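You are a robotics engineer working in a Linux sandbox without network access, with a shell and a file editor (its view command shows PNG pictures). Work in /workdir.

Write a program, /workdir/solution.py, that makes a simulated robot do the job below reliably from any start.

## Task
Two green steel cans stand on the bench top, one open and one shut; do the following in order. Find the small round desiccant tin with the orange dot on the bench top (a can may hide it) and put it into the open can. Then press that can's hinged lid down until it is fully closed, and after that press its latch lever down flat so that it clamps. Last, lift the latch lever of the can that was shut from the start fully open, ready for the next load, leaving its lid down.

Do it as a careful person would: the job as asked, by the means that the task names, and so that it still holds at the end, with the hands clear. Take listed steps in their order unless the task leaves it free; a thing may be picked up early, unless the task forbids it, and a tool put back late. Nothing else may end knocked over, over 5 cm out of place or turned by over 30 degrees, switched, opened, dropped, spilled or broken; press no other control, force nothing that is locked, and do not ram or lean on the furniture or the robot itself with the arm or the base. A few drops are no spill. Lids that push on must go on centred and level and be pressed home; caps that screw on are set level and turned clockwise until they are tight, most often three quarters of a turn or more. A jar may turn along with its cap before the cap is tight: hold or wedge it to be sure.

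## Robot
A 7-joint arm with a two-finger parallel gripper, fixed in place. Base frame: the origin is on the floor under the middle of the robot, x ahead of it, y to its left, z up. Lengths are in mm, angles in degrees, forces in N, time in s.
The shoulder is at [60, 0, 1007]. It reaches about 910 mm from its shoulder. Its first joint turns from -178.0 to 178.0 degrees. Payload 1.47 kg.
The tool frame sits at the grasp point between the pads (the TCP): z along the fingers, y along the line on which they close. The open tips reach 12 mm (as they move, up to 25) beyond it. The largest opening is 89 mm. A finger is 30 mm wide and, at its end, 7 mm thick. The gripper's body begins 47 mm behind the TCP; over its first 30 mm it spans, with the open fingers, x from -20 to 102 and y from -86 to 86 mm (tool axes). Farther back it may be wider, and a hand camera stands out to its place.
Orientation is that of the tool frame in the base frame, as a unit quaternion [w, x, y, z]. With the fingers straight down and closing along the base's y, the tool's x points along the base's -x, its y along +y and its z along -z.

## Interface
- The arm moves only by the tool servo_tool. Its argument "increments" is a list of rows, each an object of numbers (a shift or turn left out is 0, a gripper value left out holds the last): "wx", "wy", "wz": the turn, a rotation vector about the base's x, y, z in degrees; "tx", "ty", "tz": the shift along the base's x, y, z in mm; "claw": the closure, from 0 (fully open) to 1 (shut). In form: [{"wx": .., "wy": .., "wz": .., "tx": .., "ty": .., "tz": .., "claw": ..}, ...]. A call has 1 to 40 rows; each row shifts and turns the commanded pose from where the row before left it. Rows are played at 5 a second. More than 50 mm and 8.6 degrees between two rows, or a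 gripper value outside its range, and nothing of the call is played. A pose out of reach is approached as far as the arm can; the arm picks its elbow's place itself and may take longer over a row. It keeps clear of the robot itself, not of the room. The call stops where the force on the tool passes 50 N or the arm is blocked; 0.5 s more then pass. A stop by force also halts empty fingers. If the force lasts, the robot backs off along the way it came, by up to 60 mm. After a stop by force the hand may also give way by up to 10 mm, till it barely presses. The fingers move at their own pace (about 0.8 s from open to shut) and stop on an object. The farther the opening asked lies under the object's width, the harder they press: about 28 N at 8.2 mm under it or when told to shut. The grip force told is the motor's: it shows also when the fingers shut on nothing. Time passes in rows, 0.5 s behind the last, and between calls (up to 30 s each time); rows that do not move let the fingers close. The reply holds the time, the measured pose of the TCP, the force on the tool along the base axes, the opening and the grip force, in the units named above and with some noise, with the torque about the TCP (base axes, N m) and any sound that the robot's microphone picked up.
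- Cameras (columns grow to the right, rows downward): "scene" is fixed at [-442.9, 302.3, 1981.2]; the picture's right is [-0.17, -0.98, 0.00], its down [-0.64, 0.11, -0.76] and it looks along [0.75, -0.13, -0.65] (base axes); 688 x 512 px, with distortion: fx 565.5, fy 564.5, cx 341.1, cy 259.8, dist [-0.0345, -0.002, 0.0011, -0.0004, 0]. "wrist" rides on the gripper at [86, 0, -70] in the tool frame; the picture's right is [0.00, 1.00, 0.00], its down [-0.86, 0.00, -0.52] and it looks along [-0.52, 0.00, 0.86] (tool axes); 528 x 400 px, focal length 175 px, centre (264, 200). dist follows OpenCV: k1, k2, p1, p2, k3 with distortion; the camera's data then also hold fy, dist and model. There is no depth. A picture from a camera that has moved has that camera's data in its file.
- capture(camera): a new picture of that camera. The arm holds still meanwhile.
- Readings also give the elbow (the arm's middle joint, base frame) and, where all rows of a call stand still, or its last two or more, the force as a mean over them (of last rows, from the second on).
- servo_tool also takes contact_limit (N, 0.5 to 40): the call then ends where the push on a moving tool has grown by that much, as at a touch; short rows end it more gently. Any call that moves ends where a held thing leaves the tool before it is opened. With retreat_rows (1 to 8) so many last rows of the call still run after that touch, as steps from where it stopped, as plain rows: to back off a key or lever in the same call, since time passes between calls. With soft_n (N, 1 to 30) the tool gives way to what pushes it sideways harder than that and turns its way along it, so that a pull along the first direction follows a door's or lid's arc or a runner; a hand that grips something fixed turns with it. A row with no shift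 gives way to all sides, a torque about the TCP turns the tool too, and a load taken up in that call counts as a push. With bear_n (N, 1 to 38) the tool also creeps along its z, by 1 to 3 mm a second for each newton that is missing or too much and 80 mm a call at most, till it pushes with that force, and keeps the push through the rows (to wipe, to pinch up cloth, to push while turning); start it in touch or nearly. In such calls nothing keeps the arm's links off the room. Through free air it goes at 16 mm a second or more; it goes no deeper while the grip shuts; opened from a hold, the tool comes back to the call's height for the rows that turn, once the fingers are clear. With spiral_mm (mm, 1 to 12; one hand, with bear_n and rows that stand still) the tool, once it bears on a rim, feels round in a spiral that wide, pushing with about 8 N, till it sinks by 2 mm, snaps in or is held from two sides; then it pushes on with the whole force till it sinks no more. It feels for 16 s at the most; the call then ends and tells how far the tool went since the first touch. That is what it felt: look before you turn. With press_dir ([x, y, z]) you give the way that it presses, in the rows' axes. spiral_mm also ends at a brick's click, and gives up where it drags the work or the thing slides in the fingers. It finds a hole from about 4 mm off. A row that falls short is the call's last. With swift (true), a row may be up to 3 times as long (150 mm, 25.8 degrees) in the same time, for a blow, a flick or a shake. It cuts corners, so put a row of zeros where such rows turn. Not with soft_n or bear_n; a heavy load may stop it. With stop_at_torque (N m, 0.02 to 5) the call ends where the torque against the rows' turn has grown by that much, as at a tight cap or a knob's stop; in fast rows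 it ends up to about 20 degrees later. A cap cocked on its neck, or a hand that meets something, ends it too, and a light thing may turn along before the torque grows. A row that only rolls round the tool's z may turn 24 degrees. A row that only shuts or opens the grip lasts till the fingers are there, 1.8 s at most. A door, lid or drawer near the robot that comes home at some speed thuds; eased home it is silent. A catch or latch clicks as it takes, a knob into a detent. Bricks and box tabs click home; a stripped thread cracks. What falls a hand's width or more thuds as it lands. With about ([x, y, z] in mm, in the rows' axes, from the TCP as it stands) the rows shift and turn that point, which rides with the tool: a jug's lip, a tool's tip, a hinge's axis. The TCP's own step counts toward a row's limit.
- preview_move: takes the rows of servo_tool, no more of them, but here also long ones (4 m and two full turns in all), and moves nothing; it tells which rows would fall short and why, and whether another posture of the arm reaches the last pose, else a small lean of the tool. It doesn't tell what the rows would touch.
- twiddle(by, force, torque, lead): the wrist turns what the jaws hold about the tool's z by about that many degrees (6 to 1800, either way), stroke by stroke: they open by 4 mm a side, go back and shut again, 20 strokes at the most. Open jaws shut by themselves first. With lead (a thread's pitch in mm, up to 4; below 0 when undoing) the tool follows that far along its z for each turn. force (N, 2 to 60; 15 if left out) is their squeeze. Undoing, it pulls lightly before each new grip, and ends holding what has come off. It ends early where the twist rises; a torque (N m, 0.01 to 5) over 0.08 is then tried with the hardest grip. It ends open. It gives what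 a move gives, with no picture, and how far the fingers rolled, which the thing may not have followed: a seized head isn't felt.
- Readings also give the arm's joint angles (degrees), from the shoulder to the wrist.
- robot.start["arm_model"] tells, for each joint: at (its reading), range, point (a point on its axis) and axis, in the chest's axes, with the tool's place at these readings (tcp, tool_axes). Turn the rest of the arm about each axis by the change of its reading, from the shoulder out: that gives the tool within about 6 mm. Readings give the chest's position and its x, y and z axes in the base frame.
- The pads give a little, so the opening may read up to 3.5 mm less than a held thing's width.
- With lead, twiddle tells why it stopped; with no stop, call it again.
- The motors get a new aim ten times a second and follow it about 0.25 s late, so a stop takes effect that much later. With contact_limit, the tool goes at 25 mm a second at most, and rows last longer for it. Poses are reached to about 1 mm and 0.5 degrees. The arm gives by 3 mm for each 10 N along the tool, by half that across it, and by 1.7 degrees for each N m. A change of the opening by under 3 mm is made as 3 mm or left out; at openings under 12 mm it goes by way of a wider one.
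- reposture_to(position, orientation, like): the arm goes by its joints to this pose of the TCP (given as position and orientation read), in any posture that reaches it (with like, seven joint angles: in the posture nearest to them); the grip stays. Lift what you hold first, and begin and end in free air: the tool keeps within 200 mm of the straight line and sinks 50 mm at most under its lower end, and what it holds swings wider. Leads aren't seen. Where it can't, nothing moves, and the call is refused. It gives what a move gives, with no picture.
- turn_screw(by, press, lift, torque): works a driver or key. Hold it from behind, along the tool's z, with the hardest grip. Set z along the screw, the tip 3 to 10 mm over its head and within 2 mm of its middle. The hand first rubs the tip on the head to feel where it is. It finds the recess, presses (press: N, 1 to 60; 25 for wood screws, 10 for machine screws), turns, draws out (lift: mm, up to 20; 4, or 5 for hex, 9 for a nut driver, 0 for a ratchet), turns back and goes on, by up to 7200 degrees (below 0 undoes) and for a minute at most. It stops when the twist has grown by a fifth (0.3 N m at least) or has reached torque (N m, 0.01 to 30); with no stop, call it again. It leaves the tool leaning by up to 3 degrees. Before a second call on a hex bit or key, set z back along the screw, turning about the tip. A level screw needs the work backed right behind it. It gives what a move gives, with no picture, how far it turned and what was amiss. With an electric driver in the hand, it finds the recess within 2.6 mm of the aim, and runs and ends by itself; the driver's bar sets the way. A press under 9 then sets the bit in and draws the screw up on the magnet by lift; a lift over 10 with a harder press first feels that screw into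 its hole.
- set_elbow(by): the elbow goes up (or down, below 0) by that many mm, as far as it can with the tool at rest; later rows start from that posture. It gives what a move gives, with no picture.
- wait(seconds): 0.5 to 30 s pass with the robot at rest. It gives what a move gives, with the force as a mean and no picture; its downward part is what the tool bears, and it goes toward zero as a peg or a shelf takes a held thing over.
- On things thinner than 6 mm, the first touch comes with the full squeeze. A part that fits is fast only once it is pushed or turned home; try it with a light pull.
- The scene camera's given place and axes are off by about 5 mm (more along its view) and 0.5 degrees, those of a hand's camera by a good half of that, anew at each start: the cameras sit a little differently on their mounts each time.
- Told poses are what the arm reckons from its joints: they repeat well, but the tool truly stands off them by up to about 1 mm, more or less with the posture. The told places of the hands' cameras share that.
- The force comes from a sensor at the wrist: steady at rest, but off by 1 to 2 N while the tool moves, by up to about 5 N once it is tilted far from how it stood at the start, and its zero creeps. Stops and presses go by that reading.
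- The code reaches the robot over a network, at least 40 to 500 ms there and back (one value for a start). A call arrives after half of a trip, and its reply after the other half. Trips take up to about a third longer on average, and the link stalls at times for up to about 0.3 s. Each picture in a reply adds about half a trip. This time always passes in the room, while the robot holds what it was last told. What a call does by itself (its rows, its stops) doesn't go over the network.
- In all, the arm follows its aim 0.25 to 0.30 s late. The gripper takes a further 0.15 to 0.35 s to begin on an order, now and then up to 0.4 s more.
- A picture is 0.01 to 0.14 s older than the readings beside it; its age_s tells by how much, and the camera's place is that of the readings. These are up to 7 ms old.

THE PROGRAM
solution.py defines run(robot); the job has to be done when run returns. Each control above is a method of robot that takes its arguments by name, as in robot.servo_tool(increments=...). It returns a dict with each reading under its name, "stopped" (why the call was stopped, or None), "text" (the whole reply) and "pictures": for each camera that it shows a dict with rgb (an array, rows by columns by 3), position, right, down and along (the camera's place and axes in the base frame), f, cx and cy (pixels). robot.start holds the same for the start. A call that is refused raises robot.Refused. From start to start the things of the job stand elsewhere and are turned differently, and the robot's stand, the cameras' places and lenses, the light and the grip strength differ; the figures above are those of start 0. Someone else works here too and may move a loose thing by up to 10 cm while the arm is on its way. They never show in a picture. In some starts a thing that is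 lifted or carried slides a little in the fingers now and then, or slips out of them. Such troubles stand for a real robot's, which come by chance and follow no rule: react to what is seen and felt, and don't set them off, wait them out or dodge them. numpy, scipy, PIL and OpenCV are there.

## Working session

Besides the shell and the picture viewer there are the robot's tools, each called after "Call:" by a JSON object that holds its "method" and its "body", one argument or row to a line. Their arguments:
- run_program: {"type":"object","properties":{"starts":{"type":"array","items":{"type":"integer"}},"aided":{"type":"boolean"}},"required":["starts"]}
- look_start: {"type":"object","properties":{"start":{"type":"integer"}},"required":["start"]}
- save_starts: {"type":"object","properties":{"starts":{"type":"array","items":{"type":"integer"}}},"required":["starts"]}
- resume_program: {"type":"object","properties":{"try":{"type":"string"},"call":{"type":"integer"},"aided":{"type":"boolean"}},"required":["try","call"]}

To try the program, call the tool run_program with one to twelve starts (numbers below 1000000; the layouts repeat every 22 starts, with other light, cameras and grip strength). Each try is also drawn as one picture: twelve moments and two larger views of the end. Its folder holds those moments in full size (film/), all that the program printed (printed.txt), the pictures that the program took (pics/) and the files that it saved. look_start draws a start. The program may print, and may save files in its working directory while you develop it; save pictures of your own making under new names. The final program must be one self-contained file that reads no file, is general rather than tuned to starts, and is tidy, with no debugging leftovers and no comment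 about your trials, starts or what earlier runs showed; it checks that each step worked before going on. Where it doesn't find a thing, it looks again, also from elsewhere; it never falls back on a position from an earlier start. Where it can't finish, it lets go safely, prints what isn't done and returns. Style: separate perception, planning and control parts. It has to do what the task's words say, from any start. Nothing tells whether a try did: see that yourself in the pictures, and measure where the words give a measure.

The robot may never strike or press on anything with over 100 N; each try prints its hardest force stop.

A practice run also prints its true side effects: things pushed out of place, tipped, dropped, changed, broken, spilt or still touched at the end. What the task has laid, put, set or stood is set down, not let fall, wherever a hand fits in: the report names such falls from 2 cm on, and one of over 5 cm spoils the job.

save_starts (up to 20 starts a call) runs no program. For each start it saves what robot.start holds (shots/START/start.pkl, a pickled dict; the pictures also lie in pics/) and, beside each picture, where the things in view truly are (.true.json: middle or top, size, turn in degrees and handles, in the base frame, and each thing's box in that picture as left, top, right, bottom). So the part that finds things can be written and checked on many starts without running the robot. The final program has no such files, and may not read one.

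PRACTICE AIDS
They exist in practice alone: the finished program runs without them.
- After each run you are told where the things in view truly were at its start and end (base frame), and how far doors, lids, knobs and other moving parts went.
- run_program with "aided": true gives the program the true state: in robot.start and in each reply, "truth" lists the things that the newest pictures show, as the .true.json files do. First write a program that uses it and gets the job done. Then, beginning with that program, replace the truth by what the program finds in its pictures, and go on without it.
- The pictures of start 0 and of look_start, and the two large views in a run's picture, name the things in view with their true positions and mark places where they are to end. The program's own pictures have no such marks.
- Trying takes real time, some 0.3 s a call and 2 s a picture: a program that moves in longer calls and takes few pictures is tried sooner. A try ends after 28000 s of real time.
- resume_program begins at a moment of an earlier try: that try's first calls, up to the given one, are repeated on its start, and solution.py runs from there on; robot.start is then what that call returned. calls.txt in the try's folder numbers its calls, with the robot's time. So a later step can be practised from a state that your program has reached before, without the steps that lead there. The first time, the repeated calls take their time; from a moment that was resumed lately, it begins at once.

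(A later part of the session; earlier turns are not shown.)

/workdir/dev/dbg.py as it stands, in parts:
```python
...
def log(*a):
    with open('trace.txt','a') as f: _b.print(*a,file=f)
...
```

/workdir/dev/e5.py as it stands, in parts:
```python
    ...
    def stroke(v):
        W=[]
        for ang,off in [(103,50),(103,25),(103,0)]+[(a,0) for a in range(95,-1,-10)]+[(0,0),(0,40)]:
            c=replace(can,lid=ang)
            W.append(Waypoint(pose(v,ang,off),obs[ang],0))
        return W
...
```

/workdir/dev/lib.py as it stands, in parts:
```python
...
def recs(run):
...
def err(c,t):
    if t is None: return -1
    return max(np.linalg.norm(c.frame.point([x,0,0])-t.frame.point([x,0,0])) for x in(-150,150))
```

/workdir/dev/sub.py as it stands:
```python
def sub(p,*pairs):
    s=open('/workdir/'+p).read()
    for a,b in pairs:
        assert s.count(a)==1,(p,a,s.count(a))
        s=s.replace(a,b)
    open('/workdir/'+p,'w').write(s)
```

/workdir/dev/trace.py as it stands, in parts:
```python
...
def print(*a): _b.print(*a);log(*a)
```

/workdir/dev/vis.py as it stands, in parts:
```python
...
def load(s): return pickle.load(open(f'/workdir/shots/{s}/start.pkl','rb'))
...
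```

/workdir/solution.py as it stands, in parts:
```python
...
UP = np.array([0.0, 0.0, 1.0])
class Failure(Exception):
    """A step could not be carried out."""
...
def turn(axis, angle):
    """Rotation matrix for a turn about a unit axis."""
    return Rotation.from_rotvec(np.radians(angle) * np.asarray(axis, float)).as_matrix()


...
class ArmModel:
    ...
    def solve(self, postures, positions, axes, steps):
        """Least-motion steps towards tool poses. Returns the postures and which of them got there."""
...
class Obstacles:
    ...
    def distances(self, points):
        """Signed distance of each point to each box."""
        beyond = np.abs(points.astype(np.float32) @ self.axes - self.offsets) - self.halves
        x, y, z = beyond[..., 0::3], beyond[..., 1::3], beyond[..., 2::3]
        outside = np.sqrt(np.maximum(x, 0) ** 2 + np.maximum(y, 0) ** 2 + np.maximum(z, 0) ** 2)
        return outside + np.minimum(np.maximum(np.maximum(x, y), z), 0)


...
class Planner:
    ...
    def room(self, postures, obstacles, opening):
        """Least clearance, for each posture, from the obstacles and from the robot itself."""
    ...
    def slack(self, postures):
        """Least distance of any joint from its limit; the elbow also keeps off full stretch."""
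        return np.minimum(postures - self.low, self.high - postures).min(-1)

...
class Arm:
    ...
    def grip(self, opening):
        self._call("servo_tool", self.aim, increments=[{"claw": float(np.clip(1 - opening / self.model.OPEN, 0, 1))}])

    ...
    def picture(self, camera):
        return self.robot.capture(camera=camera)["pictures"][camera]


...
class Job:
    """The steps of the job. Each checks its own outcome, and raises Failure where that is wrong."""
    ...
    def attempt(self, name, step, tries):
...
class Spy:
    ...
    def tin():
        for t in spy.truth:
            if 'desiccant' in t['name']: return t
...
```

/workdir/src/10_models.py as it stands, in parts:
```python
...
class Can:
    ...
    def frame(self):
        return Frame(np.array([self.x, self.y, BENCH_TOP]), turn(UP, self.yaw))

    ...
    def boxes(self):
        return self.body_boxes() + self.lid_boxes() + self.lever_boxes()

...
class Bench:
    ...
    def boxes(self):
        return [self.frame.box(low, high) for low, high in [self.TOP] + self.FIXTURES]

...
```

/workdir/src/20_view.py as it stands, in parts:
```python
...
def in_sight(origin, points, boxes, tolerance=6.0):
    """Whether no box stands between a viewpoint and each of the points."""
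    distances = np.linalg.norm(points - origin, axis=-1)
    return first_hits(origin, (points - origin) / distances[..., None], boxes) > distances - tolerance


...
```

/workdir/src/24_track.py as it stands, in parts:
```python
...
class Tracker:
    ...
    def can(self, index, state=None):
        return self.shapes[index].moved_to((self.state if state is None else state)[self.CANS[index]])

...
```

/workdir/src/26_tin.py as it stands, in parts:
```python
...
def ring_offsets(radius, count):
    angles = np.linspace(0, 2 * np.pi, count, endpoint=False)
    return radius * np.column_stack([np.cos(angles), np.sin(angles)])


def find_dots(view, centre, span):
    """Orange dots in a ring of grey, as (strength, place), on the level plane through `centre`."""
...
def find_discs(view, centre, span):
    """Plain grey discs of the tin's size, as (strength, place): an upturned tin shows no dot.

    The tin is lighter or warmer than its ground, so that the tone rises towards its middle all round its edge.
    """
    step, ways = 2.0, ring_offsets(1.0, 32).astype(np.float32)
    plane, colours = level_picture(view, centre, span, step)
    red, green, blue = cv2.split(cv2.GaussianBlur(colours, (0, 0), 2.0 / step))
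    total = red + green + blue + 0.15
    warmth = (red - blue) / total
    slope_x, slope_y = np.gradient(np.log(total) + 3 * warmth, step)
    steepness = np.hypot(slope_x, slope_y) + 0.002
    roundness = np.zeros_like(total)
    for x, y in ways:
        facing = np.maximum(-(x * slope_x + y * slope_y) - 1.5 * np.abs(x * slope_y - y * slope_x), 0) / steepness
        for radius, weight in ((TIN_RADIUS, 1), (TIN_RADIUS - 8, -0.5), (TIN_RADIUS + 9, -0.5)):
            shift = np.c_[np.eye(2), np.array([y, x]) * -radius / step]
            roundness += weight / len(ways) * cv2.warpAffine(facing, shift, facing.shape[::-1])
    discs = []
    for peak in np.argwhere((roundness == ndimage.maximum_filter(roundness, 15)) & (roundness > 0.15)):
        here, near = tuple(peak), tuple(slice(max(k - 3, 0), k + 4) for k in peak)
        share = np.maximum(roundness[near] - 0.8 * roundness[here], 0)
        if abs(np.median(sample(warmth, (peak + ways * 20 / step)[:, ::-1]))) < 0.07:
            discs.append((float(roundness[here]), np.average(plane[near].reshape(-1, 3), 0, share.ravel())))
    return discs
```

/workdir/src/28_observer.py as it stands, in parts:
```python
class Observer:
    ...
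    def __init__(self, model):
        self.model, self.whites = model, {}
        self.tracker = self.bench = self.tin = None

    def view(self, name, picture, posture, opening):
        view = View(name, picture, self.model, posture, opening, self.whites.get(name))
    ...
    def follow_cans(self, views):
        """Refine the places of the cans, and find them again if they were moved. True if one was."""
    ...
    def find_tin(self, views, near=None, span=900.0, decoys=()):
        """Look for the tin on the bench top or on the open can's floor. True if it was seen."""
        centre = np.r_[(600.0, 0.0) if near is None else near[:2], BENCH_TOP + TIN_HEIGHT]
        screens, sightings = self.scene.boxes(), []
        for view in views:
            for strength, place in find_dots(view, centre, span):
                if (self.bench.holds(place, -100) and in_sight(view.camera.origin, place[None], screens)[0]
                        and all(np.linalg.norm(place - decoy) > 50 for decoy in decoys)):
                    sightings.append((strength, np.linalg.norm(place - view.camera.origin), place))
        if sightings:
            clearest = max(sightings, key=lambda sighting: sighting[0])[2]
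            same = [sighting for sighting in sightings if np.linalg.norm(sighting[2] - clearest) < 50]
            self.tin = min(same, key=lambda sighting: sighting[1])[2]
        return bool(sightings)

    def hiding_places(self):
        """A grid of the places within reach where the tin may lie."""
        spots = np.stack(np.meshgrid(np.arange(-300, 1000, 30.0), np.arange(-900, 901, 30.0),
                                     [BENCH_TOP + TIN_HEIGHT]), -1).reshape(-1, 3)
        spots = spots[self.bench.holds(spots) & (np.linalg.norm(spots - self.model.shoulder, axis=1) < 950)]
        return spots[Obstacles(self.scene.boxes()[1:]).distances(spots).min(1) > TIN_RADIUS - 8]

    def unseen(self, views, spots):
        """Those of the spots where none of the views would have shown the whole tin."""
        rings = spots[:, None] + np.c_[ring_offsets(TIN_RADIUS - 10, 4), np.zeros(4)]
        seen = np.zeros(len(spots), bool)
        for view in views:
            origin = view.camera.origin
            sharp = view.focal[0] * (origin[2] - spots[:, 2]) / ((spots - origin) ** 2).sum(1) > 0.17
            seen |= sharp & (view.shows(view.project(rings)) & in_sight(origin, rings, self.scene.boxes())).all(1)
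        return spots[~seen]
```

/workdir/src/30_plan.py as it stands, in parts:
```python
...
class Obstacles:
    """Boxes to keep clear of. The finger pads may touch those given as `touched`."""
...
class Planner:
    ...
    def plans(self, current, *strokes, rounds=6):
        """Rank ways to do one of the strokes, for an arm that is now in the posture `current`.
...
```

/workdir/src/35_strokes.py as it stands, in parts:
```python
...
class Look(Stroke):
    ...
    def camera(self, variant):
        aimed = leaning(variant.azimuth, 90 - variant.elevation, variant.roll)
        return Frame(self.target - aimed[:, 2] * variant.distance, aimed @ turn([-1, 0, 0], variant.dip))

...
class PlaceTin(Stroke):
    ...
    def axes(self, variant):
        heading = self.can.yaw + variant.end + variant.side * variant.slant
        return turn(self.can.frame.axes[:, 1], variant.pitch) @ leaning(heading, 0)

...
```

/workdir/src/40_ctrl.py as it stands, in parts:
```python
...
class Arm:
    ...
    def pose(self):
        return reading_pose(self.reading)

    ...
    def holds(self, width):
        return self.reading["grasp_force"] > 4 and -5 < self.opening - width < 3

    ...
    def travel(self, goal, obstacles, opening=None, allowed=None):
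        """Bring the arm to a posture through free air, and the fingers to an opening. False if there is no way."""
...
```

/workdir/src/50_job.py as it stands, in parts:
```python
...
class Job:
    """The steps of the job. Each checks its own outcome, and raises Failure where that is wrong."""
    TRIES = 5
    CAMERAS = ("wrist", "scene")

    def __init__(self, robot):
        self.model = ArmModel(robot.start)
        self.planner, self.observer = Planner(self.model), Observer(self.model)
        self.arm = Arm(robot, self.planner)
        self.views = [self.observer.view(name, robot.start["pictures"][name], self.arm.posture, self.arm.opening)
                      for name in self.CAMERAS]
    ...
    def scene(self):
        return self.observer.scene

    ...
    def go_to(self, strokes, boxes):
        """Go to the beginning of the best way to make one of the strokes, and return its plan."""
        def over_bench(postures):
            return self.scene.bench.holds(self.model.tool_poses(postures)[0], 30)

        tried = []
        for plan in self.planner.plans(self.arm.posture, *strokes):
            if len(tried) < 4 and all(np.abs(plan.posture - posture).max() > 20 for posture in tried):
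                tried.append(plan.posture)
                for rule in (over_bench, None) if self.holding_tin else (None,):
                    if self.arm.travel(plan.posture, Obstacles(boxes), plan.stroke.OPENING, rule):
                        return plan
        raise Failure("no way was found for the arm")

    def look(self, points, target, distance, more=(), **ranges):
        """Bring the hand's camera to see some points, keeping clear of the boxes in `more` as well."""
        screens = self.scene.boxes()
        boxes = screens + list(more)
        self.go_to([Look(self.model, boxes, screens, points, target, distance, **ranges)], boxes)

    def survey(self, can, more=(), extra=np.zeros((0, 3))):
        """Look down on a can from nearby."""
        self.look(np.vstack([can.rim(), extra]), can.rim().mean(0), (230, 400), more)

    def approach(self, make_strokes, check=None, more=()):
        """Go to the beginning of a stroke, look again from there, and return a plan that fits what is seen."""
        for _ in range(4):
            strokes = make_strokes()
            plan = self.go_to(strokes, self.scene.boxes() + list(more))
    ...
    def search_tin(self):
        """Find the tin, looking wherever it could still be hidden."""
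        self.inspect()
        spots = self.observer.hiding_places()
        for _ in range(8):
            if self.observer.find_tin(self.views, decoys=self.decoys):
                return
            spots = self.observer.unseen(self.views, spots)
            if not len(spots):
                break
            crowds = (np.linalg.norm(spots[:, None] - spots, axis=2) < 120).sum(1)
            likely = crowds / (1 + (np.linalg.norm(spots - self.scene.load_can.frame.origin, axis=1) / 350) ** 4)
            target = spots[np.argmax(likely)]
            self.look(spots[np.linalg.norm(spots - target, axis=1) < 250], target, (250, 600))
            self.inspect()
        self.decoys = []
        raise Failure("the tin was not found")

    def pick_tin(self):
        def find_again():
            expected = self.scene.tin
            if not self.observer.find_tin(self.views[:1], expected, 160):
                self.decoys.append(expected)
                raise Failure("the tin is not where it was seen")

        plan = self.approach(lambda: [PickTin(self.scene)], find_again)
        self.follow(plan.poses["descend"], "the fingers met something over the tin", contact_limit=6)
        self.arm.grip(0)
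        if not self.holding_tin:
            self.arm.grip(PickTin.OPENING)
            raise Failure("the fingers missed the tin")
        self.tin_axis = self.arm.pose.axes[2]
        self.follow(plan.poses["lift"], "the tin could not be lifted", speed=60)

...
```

View /workdir/tmp/a.png

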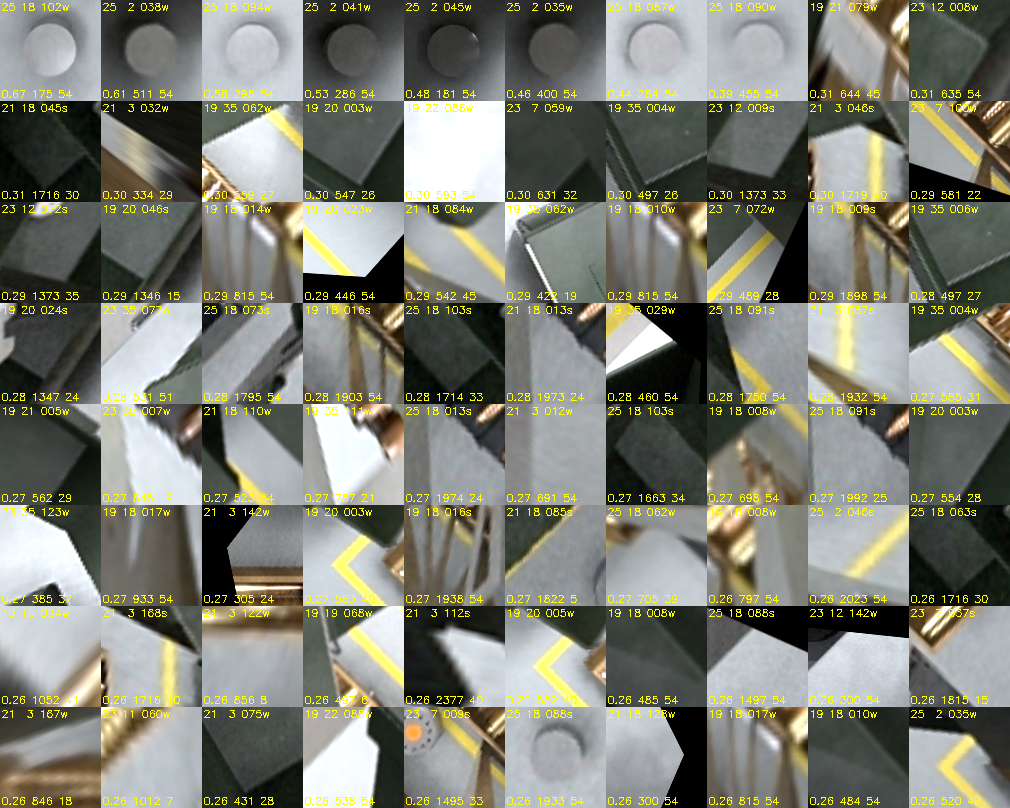

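```bash
cd /workdir && cat > tmp/d2.py <<'EOF'
exec(open('/workdir/dev/lib.py').read())
out=pickle.load(open('/workdir/tmp/discs.pkl','rb'))
W=[r for r in out if r[2]=='wrist']
F=sorted([r for r in W if r[5]>=15],key=lambda r:-r[3]);T=F[:8];F=[r for r in F[8:] if r[6]<700][:400];U=[r for r in W if r[5]<6 and r[3]>.3 and r[6]<600]
def score(im,k,floor,blur,wi,wo,ww,ri=8,ro=9):
    step=2.;c=cv2.resize(im[:100,:100,::-1].astype(np.float32)/200,(50,50),interpolation=cv2.INTER_AREA)
    red,green,blue=cv2.split(cv2.GaussianBlur(c,(0,0),blur/step));total=red+green+blue+.15
    sx,sy=np.gradient(np.log(total)+ww*(red-blue)/total,step);st=np.hypot(sx,sy)+floor;R=np.zeros_like(total)
    for x,y in ring_offsets(1.,32):
        f=(np.maximum(-(x*sx+y*sy)-k*np.abs(x*sy-y*sx),0)/st).astype(np.float32)
        for r,w in((26,1),(26-ri,-wi),(26+ro,-wo)): R+=w/32*cv2.warpAffine(f,np.c_[np.eye(2),np.array([y,x])*-r/step],(50,50))
    return R[21:29,21:29].max()
for P in [(1.5,.002,2,.5,.5,3),(2.5,.002,2,.5,.5,3),(3.5,.002,2,.5,.5,3),(2.5,.001,2,.5,.5,3),(2.5,.001,2.6,.5,.5,3),(2.5,.001,2,.5,0,3),(2.5,.001,2,.5,.5,5),(2.5,.001,2,.5,.5,1.5),(2.5,.001,2,0,0,3),(3.5,.0005,2.5,.3,.3,3)]:
    t=np.sort([score(r[7],*P) for r in T]);f=np.sort([score(r[7],*P) for r in F])[::-1];u=np.percentile([score(r[7],*P) for r in U],[2,10,50])
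    print(P,(t[:4]*100).round(),(f[[0,2,10]]*100).round(),(u*100).round(),'ratio %.2f'%(t[:2].mean()/f[:3].mean()))
EOF
python3 tmp/d2.py
```

```text
(1.5, 0.002, 2, 0.5, 0.5, 3) [38. 44. 46. 48.] [31. 30. 28.] [35. 40. 62.] ratio 1.33
(2.5, 0.002, 2, 0.5, 0.5, 3) [34. 41. 41. 42.] [28. 24. 22.] [26. 36. 54.] ratio 1.45
(3.5, 0.002, 2, 0.5, 0.5, 3) [31. 34. 37. 39.] [26. 21. 18.] [21. 31. 46.] ratio 1.39
(2.5, 0.001, 2, 0.5, 0.5, 3) [35. 41. 42. 42.] [30. 25. 23.] [27. 37. 54.] ratio 1.40
(2.5, 0.001, 2.6, 0.5, 0.5, 3) [36. 37. 40. 41.] [28. 27. 24.] [22. 32. 45.] ratio 1.33
(2.5, 0.001, 2, 0.5, 0, 3) [35. 41. 42. 42.] [34. 30. 28.] [28. 38. 56.] ratio 1.19
(2.5, 0.001, 2, 0.5, 0.5, 5) [38. 44. 44. 45.] [29. 25. 22.] [31. 40. 56.] ratio 1.52
(2.5, 0.001, 2, 0.5, 0.5, 1.5) [34. 38. 40. 41.] [30. 28. 24.] [24. 36. 52.] ratio 1.28
(2.5, 0.001, 2, 0, 0, 3) [40. 45. 46. 47.] [39. 35. 32.] [33. 38. 57.] ratio 1.16
(3.5, 0.0005, 2.5, 0.3, 0.3, 3) [34. 36. 38. 40.] [31. 27. 23.] [21. 29. 46.] ratio 1.23
```

```bash
cd /workdir && cat > tmp/e1.py <<'EOF'
exec(open('/workdir/dev/sub.py').read())
sub('src/26_tin.py',('np.log(total) + 3 * warmth','np.log(total) + 5 * warmth'),('slope_y) + 0.002','slope_y) + 0.0015'),('- 1.5 * np.abs(x','- 2.5 * np.abs(x'),('roundness > 0.15','roundness > 0.31'))
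sub('src/28_observer.py',
('''        self.tracker = self.bench = self.tin = None
''','''        self.tracker = self.bench = self.tin = None
        self.tin_may_be_upturned = False
'''),
('''        screens, sightings = self.scene.boxes(), []
        for view in views:
            for strength, place in find_dots(view, centre, span):
                if (self.bench.holds(place, -100) and in_sight(view.camera.origin, place[None], screens)[0]
                        and all(np.linalg.norm(place - decoy) > 50 for decoy in decoys)):
                    sightings.append((strength, np.linalg.norm(place - view.camera.origin), place))
''','''        screens = self.scene.boxes()

        def seen_by(detect, cameras):
            return [(strength, np.linalg.norm(place - view.camera.origin), place)
                    for view in cameras for strength, place in detect(view, centre, span)
                    if self.bench.holds(place, -100) and in_sight(view.camera.origin, place[None], screens)[0]
                    and all(np.linalg.norm(place - decoy) > 50 for decoy in decoys)]

        sightings = seen_by(find_dots, views)
        if not sightings and self.tin_may_be_upturned:
            sightings = seen_by(find_discs, [view for view in views if view.name == "wrist"])
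'''),
('''        seen = np.zeros(len(spots), bool)
''','''        seen = np.zeros(len(spots), bool)
        least_detail = 0.36 if self.tin_may_be_upturned else 0.17  # pixels to the mm
'''),
('''.sum(1) > 0.17
''','''.sum(1) > least_detail
'''))
sub('src/50_job.py',
('''        spots = self.observer.hiding_places()
        for _ in range(8):''','''        spots = self.observer.hiding_places()
        centre = self.arm.pose.origin if self.observer.tin_may_be_upturned else self.scene.load_can.frame.origin
        for _ in range(10):'''),
('''(np.linalg.norm(spots - self.scene.load_can.frame.origin, axis=1) / 350) ** 4)''','''(np.linalg.norm((spots - centre)[:, :2], axis=1) / 300) ** 4)'''),
('''target, (250, 600))''','''target, (250, 450))'''),
('''        self.tin_axis = self.arm.pose.axes[2]
''','''        self.tin_axis, self.observer.tin_may_be_upturned = self.arm.pose.axes[2], True
'''),
('''        tried = []
        for plan in self.planner.plans(self.arm.posture, *strokes):
            if len(tried) < 4 and all(np.abs(plan.posture - posture).max() > 20 for posture in tried):
                tried.append(plan.posture)
                for rule in (over_bench, None) if self.holding_tin else (None,):
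                    if self.arm.travel(plan.posture, Obstacles(boxes), plan.stroke.OPENING, rule):
                        return plan
''','''        choices = []
        for plan in self.planner.plans(self.arm.posture, *strokes):
            if len(choices) < 4 and all(np.abs(plan.posture - other.posture).max() > 20 for other in choices):
                choices.append(plan)
        for rule in (over_bench, None) if self.holding_tin else (None,):
            for plan in choices:
                if self.arm.travel(plan.posture, Obstacles(boxes), plan.stroke.OPENING, rule):
                    return plan
'''),
('TRIES = 5','TRIES = 7'))
EOF
python3 tmp/e1.py; cat > tmp/mv.py <<'EOF'
exec(open('/workdir/dev/lib.py').read())
rng=np.random.default_rng(int(sys.argv[2]));bad=0;n=0
for run in [p.split('/')[-2] for p in sorted(glob.glob('/workdir/runs/%s/rec.pkl'%sys.argv[1]))]:
    line=[]
    for k,(o,V,T) in enumerate(recs(run)):
        if k==0 or rng.random()<.4: continue
        ref=deepcopy(o);ref.follow_cans(V)
        i=0 if rng.random()<.8 else 1
        a=rng.uniform(0,6.28);d=rng.uniform(15,100);dy=rng.choice([0,rng.uniform(-20,20)])
        o.tracker.state[o.tracker.CANS[i]]+=[d*np.cos(a),d*np.sin(a),dy]
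        moved=o.follow_cans(V);e=err(o.tracker.can(i),ref.tracker.can(i));e2=err(o.tracker.can(1-i),ref.tracker.can(1-i))
        n+=1;bad+=e>6
        line.append('%s/%d:%s%.0f%s'%(V[0].id,i,'M' if moved else '-',e,'(d%.0f y%.0f o%.0f)'%(d,dy,e2) if max(e,e2)>6 else ''))
    print(run,' '.join(line),flush=True)
print(bad,n)
EOF
(timeout 560 python3 tmp/mv.py '02[13]_*' 1 > tmp/o1.txt &  timeout 560 python3 tmp/mv.py '019_*' 2 > tmp/o2.txt; wait); cat tmp/o1.txt tmp/o2.txt
```

```text
021_start18 014/1:M0 029/0:M0 044/0:M1 053/0:M0 071/1:M1 091/0:M0 102/1:M1 110/1:M1 117/0:M4 128/0:M1
021_start3 012/1:M1 032/0:M1 045/1:M1 053/0:M0 075/1:M1 086/0:M2 104/0:M0 122/0:M0 130/0:M0 142/0:M0 151/0:M0 156/0:M0 167/0:M0
023_start11 022/1:M1 034/1:M0 073/0:M0 089/0:M0
023_start12 010/0:M0 030/0:M2 039/0:M1 047/0:M1 062/0:M0 071/0:M0 098/0:M0 119/0:M79(d66 y0 o0) 126/0:M3 142/0:M0
023_start35 024/0:M1 033/0:M1 055/0:M2 063/1:M1 081/0:M17(d40 y0 o0) 092/0:M1
023_start7 036/0:M0 045/0:M0 089/0:M0 127/0:M0
2 47
019_start18 014/0:M0 019/0:M0
019_start19 006/0:M0 034/1:M3 043/0:M0 054/1:M10(d50 y1 o8) 068/1:M2 076/0:M2 101/0:M1 113/0:M0
019_start20 013/0:M0 023/0:M1 032/0:M0 042/0:M0 075/0:M1
019_start21 005/0:M0 027/0:M2 036/0:M1 050/1:M0 064/0:M0 069/1:M1 079/0:M1 089/0:M1 108/0:M1
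019_start22 007/0:M0 044/0:M0 053/1:M0 064/0:M1 088/0:M1 099/0:M0
019_start35 006/1:M1 029/0:M1 038/0:M0 068/0:-68(d67 y0 o0) 082/0:M1 086/1:M0 095/1:M1 105/0:M3
2 38
```

```bash
cd /workdir && for f in runs/01[789]*/trace.txt runs/02[13]*/trace.txt; do echo $f $(grep -h "find_tin True" $f | sed 's/.*\[//;s/894.*//' | awk '{printf "(%.0f,%.0f) ",$1,$2}'); done; cat > tmp/probe3.py <<'EOF'
_place=Job.place_tin;_drops=[0]
def _p(self):
    if _drops[0]<2 and not self.observer.__dict__.get('flipped'):
        _drops[0]+=1;arm=self.arm;p=arm.pose;r=self.planner.random;sc=self.scene
        for k in range(600):
            A=turn(UP,r.uniform(-60,60))@turn(p.axes[:,1],r.choice([-1,1])*r.uniform(15,50))@p.axes
            pos=np.r_[sc.tin[:2]+r.normal(size=2)*k/3,1100]
            q,good=self.model.solve([arm.posture],pos[None],A[None],30)
            if good[0] and self.planner.slack(q)[0]>6 and self.planner.room(q,Obstacles(sc.boxes()),52)[0]>15 and sc.bench.holds(pos,110) and Obstacles(sc.boxes()[1:]).distances(np.r_[pos[:2],925][None]).min()>60 and arm.travel(q[0],Obstacles(sc.boxes())):
                arm.grip(72);arm.picture('wrist');_count['wrist']+=1
                t=[t for t in _SPY[0].truth if 'desiccant' in t['name']];print('dropped',t and (t[0]['centre'],t[0].get('tilt')))
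                self.observer.flipped=bool(t and t[0].get('tilt',0)>90)
                raise Failure('test drop')
    _place(self)
Job.place_tin=_p
def _co(self):
    self.attempt('find',self.find_cans,2);print('loaded',self.attempt('load',self.load_tin,7))
Job.carry_out=_co
EOF
cat src/*.py dev/dbg.py dev/trace.py tmp/probe3.py > solution.py
```

```text
runs/017_start10/trace.txt (527,-497) (526,-496) (522,-494) (475,-28)
runs/017_start11/trace.txt (662,-125)
runs/017_start6/trace.txt (682,155) (682,153) (681,154) (506,25)
runs/017_start7/trace.txt (784,181) (788,180) (786,178) (528,102)
runs/017_start8/trace.txt (596,-279) (599,-280) (598,-279) (607,-59)
runs/017_start9/trace.txt (856,-100) (855,-99) (850,-98) (450,149)
runs/018_start11/trace.txt (662,-125) (666,-128) (667,-129) (398,329)
runs/018_start12/trace.txt (843,29) (840,31) (840,33) (446,182)
runs/018_start14/trace.txt (631,-69) (630,-66) (628,-66) (374,241)
runs/018_start15/trace.txt (805,-49) (808,-45) (806,-44) (388,230)
runs/018_start16/trace.txt (706,-78) (706,-74) (705,-75) (579,86)
runs/018_start17/trace.txt (689,117) (689,114) (685,116) (465,197)
runs/019_start18/trace.txt (770,-22)
runs/019_start19/trace.txt (837,-125) (833,-121) (833,-124) (538,199)
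runs/019_start20/trace.txt (701,-144) (699,-143) (698,-141) (477,189)
runs/019_start21/trace.txt (585,-19) (588,-18) (587,-19) (438,216)
runs/019_start22/trace.txt (776,178) (778,182) (778,180) (447,335)
runs/019_start35/trace.txt (728,-17) (729,-17) (725,-18) (545,164)
runs/021_start18/trace.txt (776,-21) (772,-21) (412,290)
runs/021_start3/trace.txt (550,-625) (550,-625) (446,-247)
runs/023_start11/trace.txt (665,-128) (667,-129) (405,304)
runs/023_start12/trace.txt (845,32) (841,32) (776,-84) (778,-85) (439,189)
runs/023_start35/trace.txt (728,-17) (727,-18) (692,-61) (693,-61) (555,144)
runs/023_start7/trace.txt (788,178) (786,179) (510,117)
```

Call:
{"method": "run_program", "body": {
  "starts": [1,6,14,17,20],
  "aided": true
}}

```text
start 1: the program ran to its end; ended at 109 s after 63 calls; force stops 0; side effects: none; picture: runs/026_start1/film.png
truly, at the start (base frame, mm): orange-dot desiccant tin middle [793.0, -10.0, 887.0], turned 95.0 degrees; waiting unmarked steel can top [431.0, 204.0, 883.0], turned -175.0 degrees; can lid middle [413.0, 393.0, 1209.0], turned to 103.0 degrees (shut 0.0, open 103.0); can latch middle [410.0, 425.0, 1401.0], turned to 70.0 degrees (shut 0.0, open 70.0); can latch middle [184.0, 467.0, 1022.0], turned to -0.0 degrees (shut 0.0, open 70.0); waiting unmarked steel can middle [432.0, 199.0, 971.0], turned -175.0 degrees
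truly, at the end (base frame, mm): orange-dot desiccant tin middle [430.0, 241.0, 891.0], turned -110.0 degrees; waiting unmarked steel can top [431.0, 204.0, 883.0], turned -175.0 degrees; can lid middle [413.0, 393.0, 1209.0], turned to 103.0 degrees (shut 0.0, open 103.0); can latch middle [410.0, 425.0, 1401.0], turned to 70.0 degrees (shut 0.0, open 70.0); can latch middle [184.0, 467.0, 1022.0], turned to -0.0 degrees (shut 0.0, open 70.0); waiting unmarked steel can middle [432.0, 199.0, 971.0], turned -175.0 degrees; metal frame middle [636.0, 424.0, 1045.0], turned -45.0 degrees; brass cartridge middle [560.0, 348.0, 897.0], turned 48.0 degrees; brass cartridge middle [575.0, 363.0, 897.0], turned 48.0 degrees; brass cartridge middle [591.0, 378.0, 897.0], turned 48.0 degrees; brass cartridge middle [606.0, 394.0, 897.0], turned 48.0 degrees; brass cartridge middle [621.0, 409.0, 897.0], turned 48.0 degrees; brass cartridge middle [636.0, 424.0, 897.0], turned 48.0 degrees; full wooden tray middle [636.0, 424.0, 897.0], turned -45.0 degrees; brass cartridge middle [759.0, 179.0, 893.0], turned 48.0 degrees; brass cartridge middle [652.0, 440.0, 897.0], turned 48.0 degrees
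truly, parts that move: can lid turns from 0 (shut) to 103 (open) degrees: 103 at the start, 103 to 103 on the way, 103 at the end; can latch turns from 0 (shut) to 70 (open) degrees: 70 at the start, 70 to 70 on the way, 70 at the end; can latch turns from 0 (shut) to 70 (open) degrees: -0 at the start, -0 to -0 on the way, -0 at the end; can lid turns from 0 (shut) to 103 (open) degrees: 103 at the start, 103 to 103 on the way, 103 at the end; can lid turns from 0 (shut) to 103 (open) degrees: -0 at the start, -0 to -0 on the way, -0 at the end; reset button slides from 0 (shut) to 4 (open) mm: -0 at the start, -0 to -0 on the way, -0 at the end; tray belt start button slides from 0 (shut) to 4 (open) mm: -0 at the start, -0 to -0 on the way, -0 at the end; right bench drawer slides from 0 (shut) to 360 (open) mm: 0 at the start, 0 to 0 on the way, 0 at the end
dropped ([803.0, -8.0, 887.0], 0)
While load: test drop
dropped ([810.0, -14.0, 887.0], 0)
While load: test drop
loaded True
refused 0

start 6: the program ran to its end; ended at 106 s after 57 calls; force stops 0; side effects: none; picture: runs/026_start6/film.png
truly, at the start (base frame, mm): orange-dot desiccant tin middle [682.0, 153.0, 887.0], turned 87.0 degrees; waiting unmarked steel can top [470.0, 60.0, 883.0], turned 46.0 degrees; can lid middle [608.0, -72.0, 1209.0], turned to 103.0 degrees (shut 0.0, open 103.0); can latch middle [631.0, -93.0, 1401.0], turned to 70.0 degrees (shut 0.0, open 70.0); can latch middle [255.0, 396.0, 1022.0], turned to -0.0 degrees (shut 0.0, open 70.0); waiting unmarked steel can middle [467.0, 63.0, 971.0], turned 46.0 degrees; metal frame middle [707.0, 354.0, 1045.0], turned -45.0 degrees; brass cartridge middle [631.0, 277.0, 897.0], turned 48.0 degrees
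truly, at the end (base frame, mm): orange-dot desiccant tin middle [508.0, 23.0, 891.0], turned -110.0 degrees; waiting unmarked steel can top [470.0, 59.0, 883.0], turned 46.0 degrees; can lid middle [609.0, -72.0, 1209.0], turned to 103.0 degrees (shut 0.0, open 103.0); can latch middle [631.0, -94.0, 1401.0], turned to 70.0 degrees (shut 0.0, open 70.0); can latch middle [255.0, 396.0, 1022.0], turned to -0.0 degrees (shut 0.0, open 70.0); waiting unmarked steel can middle [467.0, 62.0, 971.0], turned 46.0 degrees; brass cartridge middle [631.0, 277.0, 897.0], turned 48.0 degrees; metal frame middle [707.0, 354.0, 1045.0], turned -45.0 degrees; brass cartridge middle [646.0, 292.0, 897.0], turned 48.0 degrees; brass cartridge middle [661.0, 308.0, 897.0], turned 48.0 degrees; brass cartridge middle [830.0, 109.0, 893.0], turned 48.0 degrees; brass cartridge middle [815.0, 93.0, 893.0], turned 48.0 degrees; brass cartridge middle [677.0, 323.0, 897.0], turned 48.0 degrees; brass cartridge middle [692.0, 338.0, 897.0], turned 48.0 degrees; brass cartridge middle [845.0, 124.0, 893.0], turned 48.0 degrees; brass cartridge middle [860.0, 139.0, 893.0], turned 48.0 degrees
truly, parts that move: can lid turns from 0 (shut) to 103 (open) degrees: 103 at the start, 103 to 103 on the way, 103 at the end; can latch turns from 0 (shut) to 70 (open) degrees: 70 at the start, 70 to 70 on the way, 70 at the end; can latch turns from 0 (shut) to 70 (open) degrees: -0 at the start, -0 to -0 on the way, -0 at the end; can lid turns from 0 (shut) to 103 (open) degrees: 103 at the start, 103 to 103 on the way, 103 at the end; can lid turns from 0 (shut) to 103 (open) degrees: -0 at the start, -0 to -0 on the way, -0 at the end; bench scale tare button slides from 0 (shut) to 2 (open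) mm: -0 at the start, -0 to -0 on the way, -0 at the end; can latch turns from 0 (shut) to 70 (open) degrees: 70 at the start, 70 to 70 on the way, 70 at the end
While load: the arm was stopped on its way: the arm was blocked (upper arm on something outside); the commanded pose is now the measured one
dropped ([595.0, 199.0, 887.0], 0)
While load: test drop
loaded True
refused 0

start 14: the program ran to its end; ended at 377 s after 218 calls; force stops 0; side effects: desiccant on the floor; picture: runs/026_start14/film.png
truly, at the start (base frame, mm): orange-dot desiccant tin middle [629.0, -66.0, 887.0], turned 66.0 degrees; waiting unmarked steel can top [370.0, 233.0, 883.0], turned 160.0 degrees; can lid middle [434.0, 412.0, 1209.0], turned to 103.0 degrees (shut 0.0, open 103.0); can latch middle [445.0, 442.0, 1401.0], turned to 70.0 degrees (shut 0.0, open 70.0); can latch middle [184.0, 467.0, 1022.0], turned to -0.0 degrees (shut 0.0, open 70.0); waiting unmarked steel can middle [368.0, 228.0, 971.0], turned 160.0 degrees
truly, at the end (base frame, mm): can lid middle [434.0, 412.0, 1209.0], turned to 103.0 degrees (shut 0.0, open 103.0); can latch middle [445.0, 442.0, 1401.0], turned to 70.0 degrees (shut 0.0, open 70.0); can latch middle [184.0, 467.0, 1022.0], turned to -0.0 degrees (shut 0.0, open 70.0); left bench drawer middle [-107.0, 742.0, 752.0], slid to 0.0 (shut 0.0, open 360.0); lot card middle [-99.0, 1018.0, 881.0], turned -45.0 degrees; sponge middle [-212.0, 1103.0, 896.0]
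truly, parts that move: can lid turns from 0 (shut) to 103 (open) degrees: 103 at the start, 103 to 103 on the way, 103 at the end; can latch turns from 0 (shut) to 70 (open) degrees: 70 at the start, 70 to 70 on the way, 70 at the end; can latch turns from 0 (shut) to 70 (open) degrees: -0 at the start, -0 to -0 on the way, -0 at the end; can lid turns from 0 (shut) to 103 (open) degrees: 103 at the start, 103 to 103 on the way, 103 at the end; can lid turns from 0 (shut) to 103 (open) degrees: -0 at the start, -0 to -0 on the way, -0 at the end; right bench drawer slides from 0 (shut) to 360 (open) mm: 0 at the start, 0 to 0 on the way, 0 at the end; bench scale tare button slides from 0 (shut) to 2 (open) mm: -0 at the start, -0 to -0 on the way, -0 at the end; left bench drawer slides from 0 (shut) to 360 (open) mm: 0 at the start, 0 to 0 on the way, 0 at the end
While load: the fingers missed the tin
dropped ([512.0, -611.0, 157.0], 120)
While load: test drop
While load: the tin is not where it was seen
While load: the tin was not found
While load: the tin was not found
While load: the tin was not found
While load: the tin is not where it was seen
loaded False
refused 0

start 17: the program ran to its end; ended at 90 s after 50 calls; force stops 0; side effects: none; picture: runs/026_start17/film.png
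truly, at the start (base frame, mm): orange-dot desiccant tin middle [687.0, 117.0, 887.0], turned -163.0 degrees; waiting unmarked steel can top [464.0, 206.0, 883.0], turned -176.0 degrees; can lid middle [452.0, 397.0, 1209.0], turned to 103.0 degrees (shut 0.0, open 103.0); can latch middle [450.0, 428.0, 1401.0], turned to 70.0 degrees (shut 0.0, open 70.0); can latch middle [220.0, 502.0, 1022.0], turned to -0.0 degrees (shut 0.0, open 70.0); waiting unmarked steel can middle [464.0, 202.0, 971.0], turned -176.0 degrees
truly, at the end (base frame, mm): orange-dot desiccant tin middle [466.0, 177.0, 891.0], turned 138.0 degrees; waiting unmarked steel can top [464.0, 206.0, 883.0], turned -176.0 degrees; can lid middle [452.0, 397.0, 1209.0], turned to 103.0 degrees (shut 0.0, open 103.0); can latch middle [450.0, 428.0, 1401.0], turned to 70.0 degrees (shut 0.0, open 70.0); waiting unmarked steel can middle [464.0, 202.0, 971.0], turned -176.0 degrees; brass cartridge middle [595.0, 383.0, 897.0], turned 48.0 degrees; metal frame middle [672.0, 460.0, 1045.0], turned -45.0 degrees; brass cartridge middle [611.0, 399.0, 897.0], turned 48.0 degrees; brass cartridge middle [626.0, 414.0, 897.0], turned 48.0 degrees; brass cartridge middle [641.0, 429.0, 897.0], turned 48.0 degrees; brass cartridge middle [656.0, 444.0, 897.0], turned 48.0 degrees; brass cartridge middle [795.0, 215.0, 893.0], turned 48.0 degrees; brass cartridge middle [672.0, 460.0, 897.0], turned 48.0 degrees; right bench drawer middle [565.0, 141.0, 752.0], slid to 0.0 (shut 0.0, open 360.0); full wooden tray middle [672.0, 460.0, 897.0], turned -45.0 degrees; brass cartridge middle [779.0, 199.0, 893.0], turned 48.0 degrees
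truly, parts that move: can lid turns from 0 (shut) to 103 (open) degrees: 103 at the start, 103 to 103 on the way, 103 at the end; can latch turns from 0 (shut) to 70 (open) degrees: 70 at the start, 70 to 70 on the way, 70 at the end; can latch turns from 0 (shut) to 70 (open) degrees: -0 at the start, -0 to -0 on the way, -0 at the end; can lid turns from 0 (shut) to 103 (open) degrees: 103 at the start, 103 to 103 on the way, 103 at the end; can lid turns from 0 (shut) to 103 (open) degrees: -0 at the start, -0 to -0 on the way, -0 at the end; right bench drawer slides from 0 (shut) to 360 (open) mm: 0 at the start, 0 to 0 on the way, 0 at the end; can latch turns from 0 (shut) to 70 (open) degrees: 70 at the start, 70 to 70 on the way, 70 at the end
dropped ([786.0, -63.0, 887.0], 180)
While load: test drop
loaded True
refused 0

start 20: the program ran to its end; ended at 111 s after 64 calls; force stops 0; side effects: none; picture: runs/026_start20/film.png
truly, at the start (base frame, mm): orange-dot desiccant tin middle [699.0, -141.0, 887.0], turned -68.0 degrees; waiting unmarked steel can top [501.0, 175.0, 883.0], turned -123.0 degrees; can lid middle [342.0, 279.0, 1209.0], turned to 103.0 degrees (shut 0.0, open 103.0); can latch middle [315.0, 296.0, 1401.0], turned to 70.0 degrees (shut 0.0, open 70.0); can latch middle [326.0, 396.0, 1022.0], turned to -0.0 degrees (shut 0.0, open 70.0); waiting unmarked steel can middle [505.0, 172.0, 971.0], turned -123.0 degrees
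truly, at the end (base frame, mm): orange-dot desiccant tin middle [464.0, 198.0, 891.0], turned 12.0 degrees; waiting unmarked steel can top [501.0, 175.0, 883.0], turned -123.0 degrees; can lid middle [342.0, 279.0, 1209.0], turned to 103.0 degrees (shut 0.0, open 103.0); can latch middle [315.0, 296.0, 1401.0], turned to 70.0 degrees (shut 0.0, open 70.0); can latch middle [326.0, 396.0, 1022.0], turned to -0.0 degrees (shut 0.0, open 70.0); waiting unmarked steel can middle [505.0, 172.0, 971.0], turned -123.0 degrees; metal frame middle [778.0, 354.0, 1045.0], turned -45.0 degrees; brass cartridge middle [701.0, 277.0, 897.0], turned 48.0 degrees; brass cartridge middle [717.0, 292.0, 897.0], turned 48.0 degrees; can lid middle [437.0, 508.0, 1066.0], turned to -0.0 degrees (shut 0.0, open 103.0); brass cartridge middle [732.0, 308.0, 897.0], turned 48.0 degrees; brass cartridge middle [747.0, 323.0, 897.0], turned 48.0 degrees; lot 2210 steel can middle [435.0, 506.0, 971.0], turned 135.0 degrees; brass cartridge middle [763.0, 338.0, 897.0], turned 48.0 degrees; brass cartridge middle [778.0, 354.0, 897.0], turned 48.0 degrees; full wooden tray middle [778.0, 354.0, 897.0], turned -45.0 degrees
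truly, parts that move: can lid turns from 0 (shut) to 103 (open) degrees: 103 at the start, 103 to 103 on the way, 103 at the end; can latch turns from 0 (shut) to 70 (open) degrees: 70 at the start, 70 to 70 on the way, 70 at the end; can latch turns from 0 (shut) to 70 (open) degrees: -0 at the start, -0 to -0 on the way, -0 at the end; can lid turns from 0 (shut) to 103 (open) degrees: 103 at the start, 103 to 103 on the way, 103 at the end; can lid turns from 0 (shut) to 103 (open) degrees: -0 at the start, -0 to -0 on the way, -0 at the end; bench scale tare button slides from 0 (shut) to 2 (open) mm: -0 at the start, -0 to -0 on the way, -0 at the end; right bench drawer slides from 0 (shut) to 360 (open) mm: 0 at the start, 0 to 0 on the way, 0 at the end
dropped ([810.0, -95.0, 887.0], 180)
While load: test drop
loaded True
refused 0
```

```bash
cd /workdir && cut -c1-260 runs/026_start6/trace.txt | grep -v "^#[0-9]* captu" | head -48; grep -n "find_tin True\|While" runs/026_start14/trace.txt
```

```text
  find_cans 1.0s 4 [468.8  63.7 135.5] lid 103 +-4.2 [ 366.6  514.8 -135.1] lid 0 +-5.0 cam [-0.1  0.1 -0.6]
  plans 345 0.5s Look dista=395 eleva=66 azimu=140 roll=23 dip=31 room 113.4 score 48 [73, -23, -9, 74, -36, 129, 14]
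#1 repos t5 [ 292.2  108.  1350.6] F [ 0.1 -0.1 -0.1] op 88.8 0.0 q [67, -23, -6, 74, -34, 128, 12]  dq 6  [103.0, 70.0, -0.0]
  find_cans 1.9s 4 [470.3  60.1 136. ] lid 103 +-1.1 [ 368.8  510.1 -135. ] lid 0 +-2.4 cam [-2.   0.6  1.6]
  plans 257 0.4s Look dista=292 eleva=46 azimu=-180 roll=-89 dip=19 room 124.2 score 60 [66, 22, 27, 47, -44, 108, -104]
#4 repos t10 [ 299.5  320.7 1343. ] F [ 0.2 -0.6  0. ] op 88.8 0.2 q [76, 0, 1, 60, -39, 118, -46]  dq 9  [103.0, 70.0, -0.0, -0.0]
#5 repos t11 [ 290.1  420.5 1310.1] F [-0.3 -0.2 -0.5] op 88.8 0.1 q [67, 11, 18, 54, -42, 113, -75]  dq 1  [103.0, 70.0, -0.0, -0.0]
#6 repos t13 [ 274.5  510.2 1263.7] F [0.1 0.3 0.2] op 88.8 0.1 q [68, 22, 23, 47, -42, 107, -105]  dq 5  [103.0, 70.0, -0.0, -0.0]
  find_cans 2.8s 4 [470.8  59.7 136. ] lid 103 +-0.6 [ 368.6  509.6 -135.1] lid 0 +-0.7 cam [-1.4  1.   2.3]
  follow 2.2s  [471.3  59.4 135.9] lid 103 +-0.8 [ 368.6  509.5 -135.2] lid 0 +-0.8 cam [-1.3  1.   2.2]
  follow 2.3s  [471.4  59.1 135.8] lid 103 +-0.8 [ 368.2  509.4 -135.2] lid 0 +-0.8 cam [-1.2  0.9  2.1]
  find_tin True [682.7 150.8 894. ]
  plans 316 0.3s PickTin headi=-44 lean=-0 room 27.8 score 75 [20, 36, -10, 66, 6, 79, -125]
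#11 servo t22 [ 275.6  509.5 1263.6] F [ 0.  -0.4 -0.1] op 72.0 0.0 q [68, 22, 23, 47, -42, 107, -105]   [103.0, 70.0, -0.0, -0.0]
#12 repos t24 [ 489.7  261.3 1189.8] F [ 0.3 -0.1  0.3] op 72.0 0.0 q [31, 20, 12, 53, -19, 114, -113]  dq 4  [103.0, 70.0, -0.0, -0.0]
#13 repos t25 [ 659.5  133.2 1078.5] F [ 0.  -0.3 -0.1] op 72.0 0.0 q [18, 28, -7, 61, 0, 88, -123]  dq 2  [103.0, 70.0, -0.0]
#14 repos t26 [ 673.5  143.2 1024.9] F [ 0.   0.3 -0.4] op 72.0 0.0 q [17, 32, -6, 63, 2, 83, -123]  dq 4  [103.0, 70.0, -0.0]
#15 repos t28 [682.1 150.7 973.7] F [ 0.1  0.3 -0.1] op 72.0 0.0 q [18, 36, -8, 66, 4, 78, -124]  dq 2  [103.0, 70.0, -0.0]
  follow 1.8s  [471.   58.9 135.8] lid 103 +-1.0 [ 368.1  509.6 -135.2] lid 0 +-1.2 cam [-1.   0.9  2.1]
  find_tin True [726.3 196.7 894. ]
  adjust None
  plans 653 1.5s PickTin headi=88 lean=-16 room 8.6 score 31 [32, 56, -55, 48, 59, 93, 86]
#18 repos t34 [ 679.2  121.3 1208.4] F [-0.1 -0.2 -0.1] op 72.0 0.0 q [30, 27, -27, 49, 3, 87, -102]  dq 1  [103.0, 70.0, -0.0]
#19 repos t36 [ 706.2  143.2 1177.7] F [-0.2  0.1 -0.3] op 72.0 0.0 q [28, 33, -33, 46, 22, 86, -51]  dq 2  [103.0, 70.0, -0.0]
#20 repos t38 [ 736.1  161.8 1162.7] F [ 0.3  0.  -0.2] op 72.0 0.1 q [27, 39, -42, 44, 45, 84, 0]  dq 1  [103.0, 70.0, -0.0]
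#21 repos t39 [ 737.5  167.4 1112.4] F [0.  0.2 0.2] op 72.0 0.1 q [28, 42, -43, 46, 46, 86, 22]  dq 3  [103.0, 70.0, -0.0]
#22 repos t41 [ 736.1  171.6 1064.3] F [-0.1  0.2  0. ] op 72.0 0.0 q [27, 46, -43, 46, 47, 87, 44]  dq 6  [103.0, 70.0, -0.0]
#23 repos t42 [ 731.6  174.3 1017.8] F [ 0.1  0.  -0.2] op 72.0 0.1 q [29, 50, -47, 48, 52, 89, 66]  dq 5  [103.0, 70.0, -0.0]
#24 repos t43 [725.8 176.2 974.8] F [-0.3  0.2 -0.1] op 72.0 0.1 q [30, 55, -51, 48, 56, 92, 87]  dq 4  [103.0, 70.0, -0.0]
  follow 1.7s  [471.2  58.9 135.8] lid 103 +-1.3 [ 368.1  509.9 -135.1] lid 0 +-1.2 cam [-0.9  0.9  2.1]
  find_tin True [740.2 215.5 894. ]
  adjust None
  plans 116 1.4s PickTin headi=81 lean=-18 room 3.4 score 18 [30, 55, -50, 48, 57, 88, 95]
#27 repos t48 [736.3 192.7 974.3] F [-0.1  0.2 -0.3] op 72.0 0.0 q [30, 56, -51, 47, 58, 89, 95]  dq 1  [103.0, 70.0, -0.0]
  follow 1.7s  [471.4  59.  135.8] lid 103 +-1.6 [ 368.   509.9 -135.1] lid 0 +-1.3 cam [-0.9  0.9  2.1]
  find_tin True [740.3 215.8 894. ]
  adjust PickTin headi=82 lean=-19 room 3.7 score 18 [30, 55, -50, 48, 58, 89, 93]
#30 servo t50 [736.6 190.9 974.6] F [ 0.   0.3 -0.2] op 72.0 0.0 q [30, 55, -50, 48, 58, 89, 93]   [103.0, 70.0, -0.0]
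#31 servo t54 [740.6 214.5 908.8] F [-0.2  0.1 -0.2] op 72.0 0.1 q [34, 58, -48, 54, 59, 81, 91]   [103.0, 70.0, -0.0]
#32 servo t56 [740.5 214.5 908.6] F [0.  0.2 0.1] op 52.0 28.0 q [34, 58, -48, 54, 59, 81, 91]   [103.0, 70.0, -0.0]
#33 servo t58 [737.9 197.8 955.7] F [ 0.   0.3 -0.6] op 52.0 28.1 q [31, 55, -48, 50, 57, 86, 92]   [103.0, 70.0, -0.0]
#34 repos t60 [721.5 174.8 997.9] F [-0.3  0.4 -0.3] op 52.0 27.9 q [24, 60, -49, 29, 48, 100, 88]  dq 24 ['the upper arm leant on something, up to 27 N', 'stops so far: 1', 'stopped: the arm was blocked (upper arm on something outside'] [103.0, 70.0, -0.0]
While load: the arm was stopped on its way: the arm was blocked (upper arm on something outside); the commanded pose is now the measured one
#35 repos t63 [ 603.6  179.7 1100.1] F [-0.3  0.7 -0.3] op 52.0 27.8 q [31, 40, -49, 48, 50, 116, 56]  dq 2 ['stops so far: 1'] [103.0, 70.0, -0.0]
#36 servo t64 [ 604.4  179.3 1100.1] F [0.  0.3 0.1] op 71.6 0.0 q [31, 40, -49, 48, 50, 116, 56]  ['heard: thud', 'stops so far: 1'] [103.0, 70.0, -0.0]
dropped ([595.0, 199.0, 887.0], 0)
While load: test drop
  follow 2.0s  [470.6  57.7 135.8] lid 103 +-1.3 [ 367.7  510.2 -135. ] lid 0 +-1.3 cam [-0.9  0.8  2. ]
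10:  find_tin True [630.6 -67.1 894. ]
19:  find_tin True [628.7 -70.4 894. ]
25:While load: the fingers missed the tin
28:  find_tin True [552.7 -45.2 894. ]
32:  find_tin True [553.9 -45.  894. ]
46:While load: test drop
75:  find_tin True [-163.9  594.2  894. ]
84:While load: the tin is not where it was seen
131:While load: the tin was not found
187:While load: the tin was not found
239:While load: the tin was not found
256:  find_tin True [-250.8  681.8  894. ]
269:While load: the tin is not where it was seen
```

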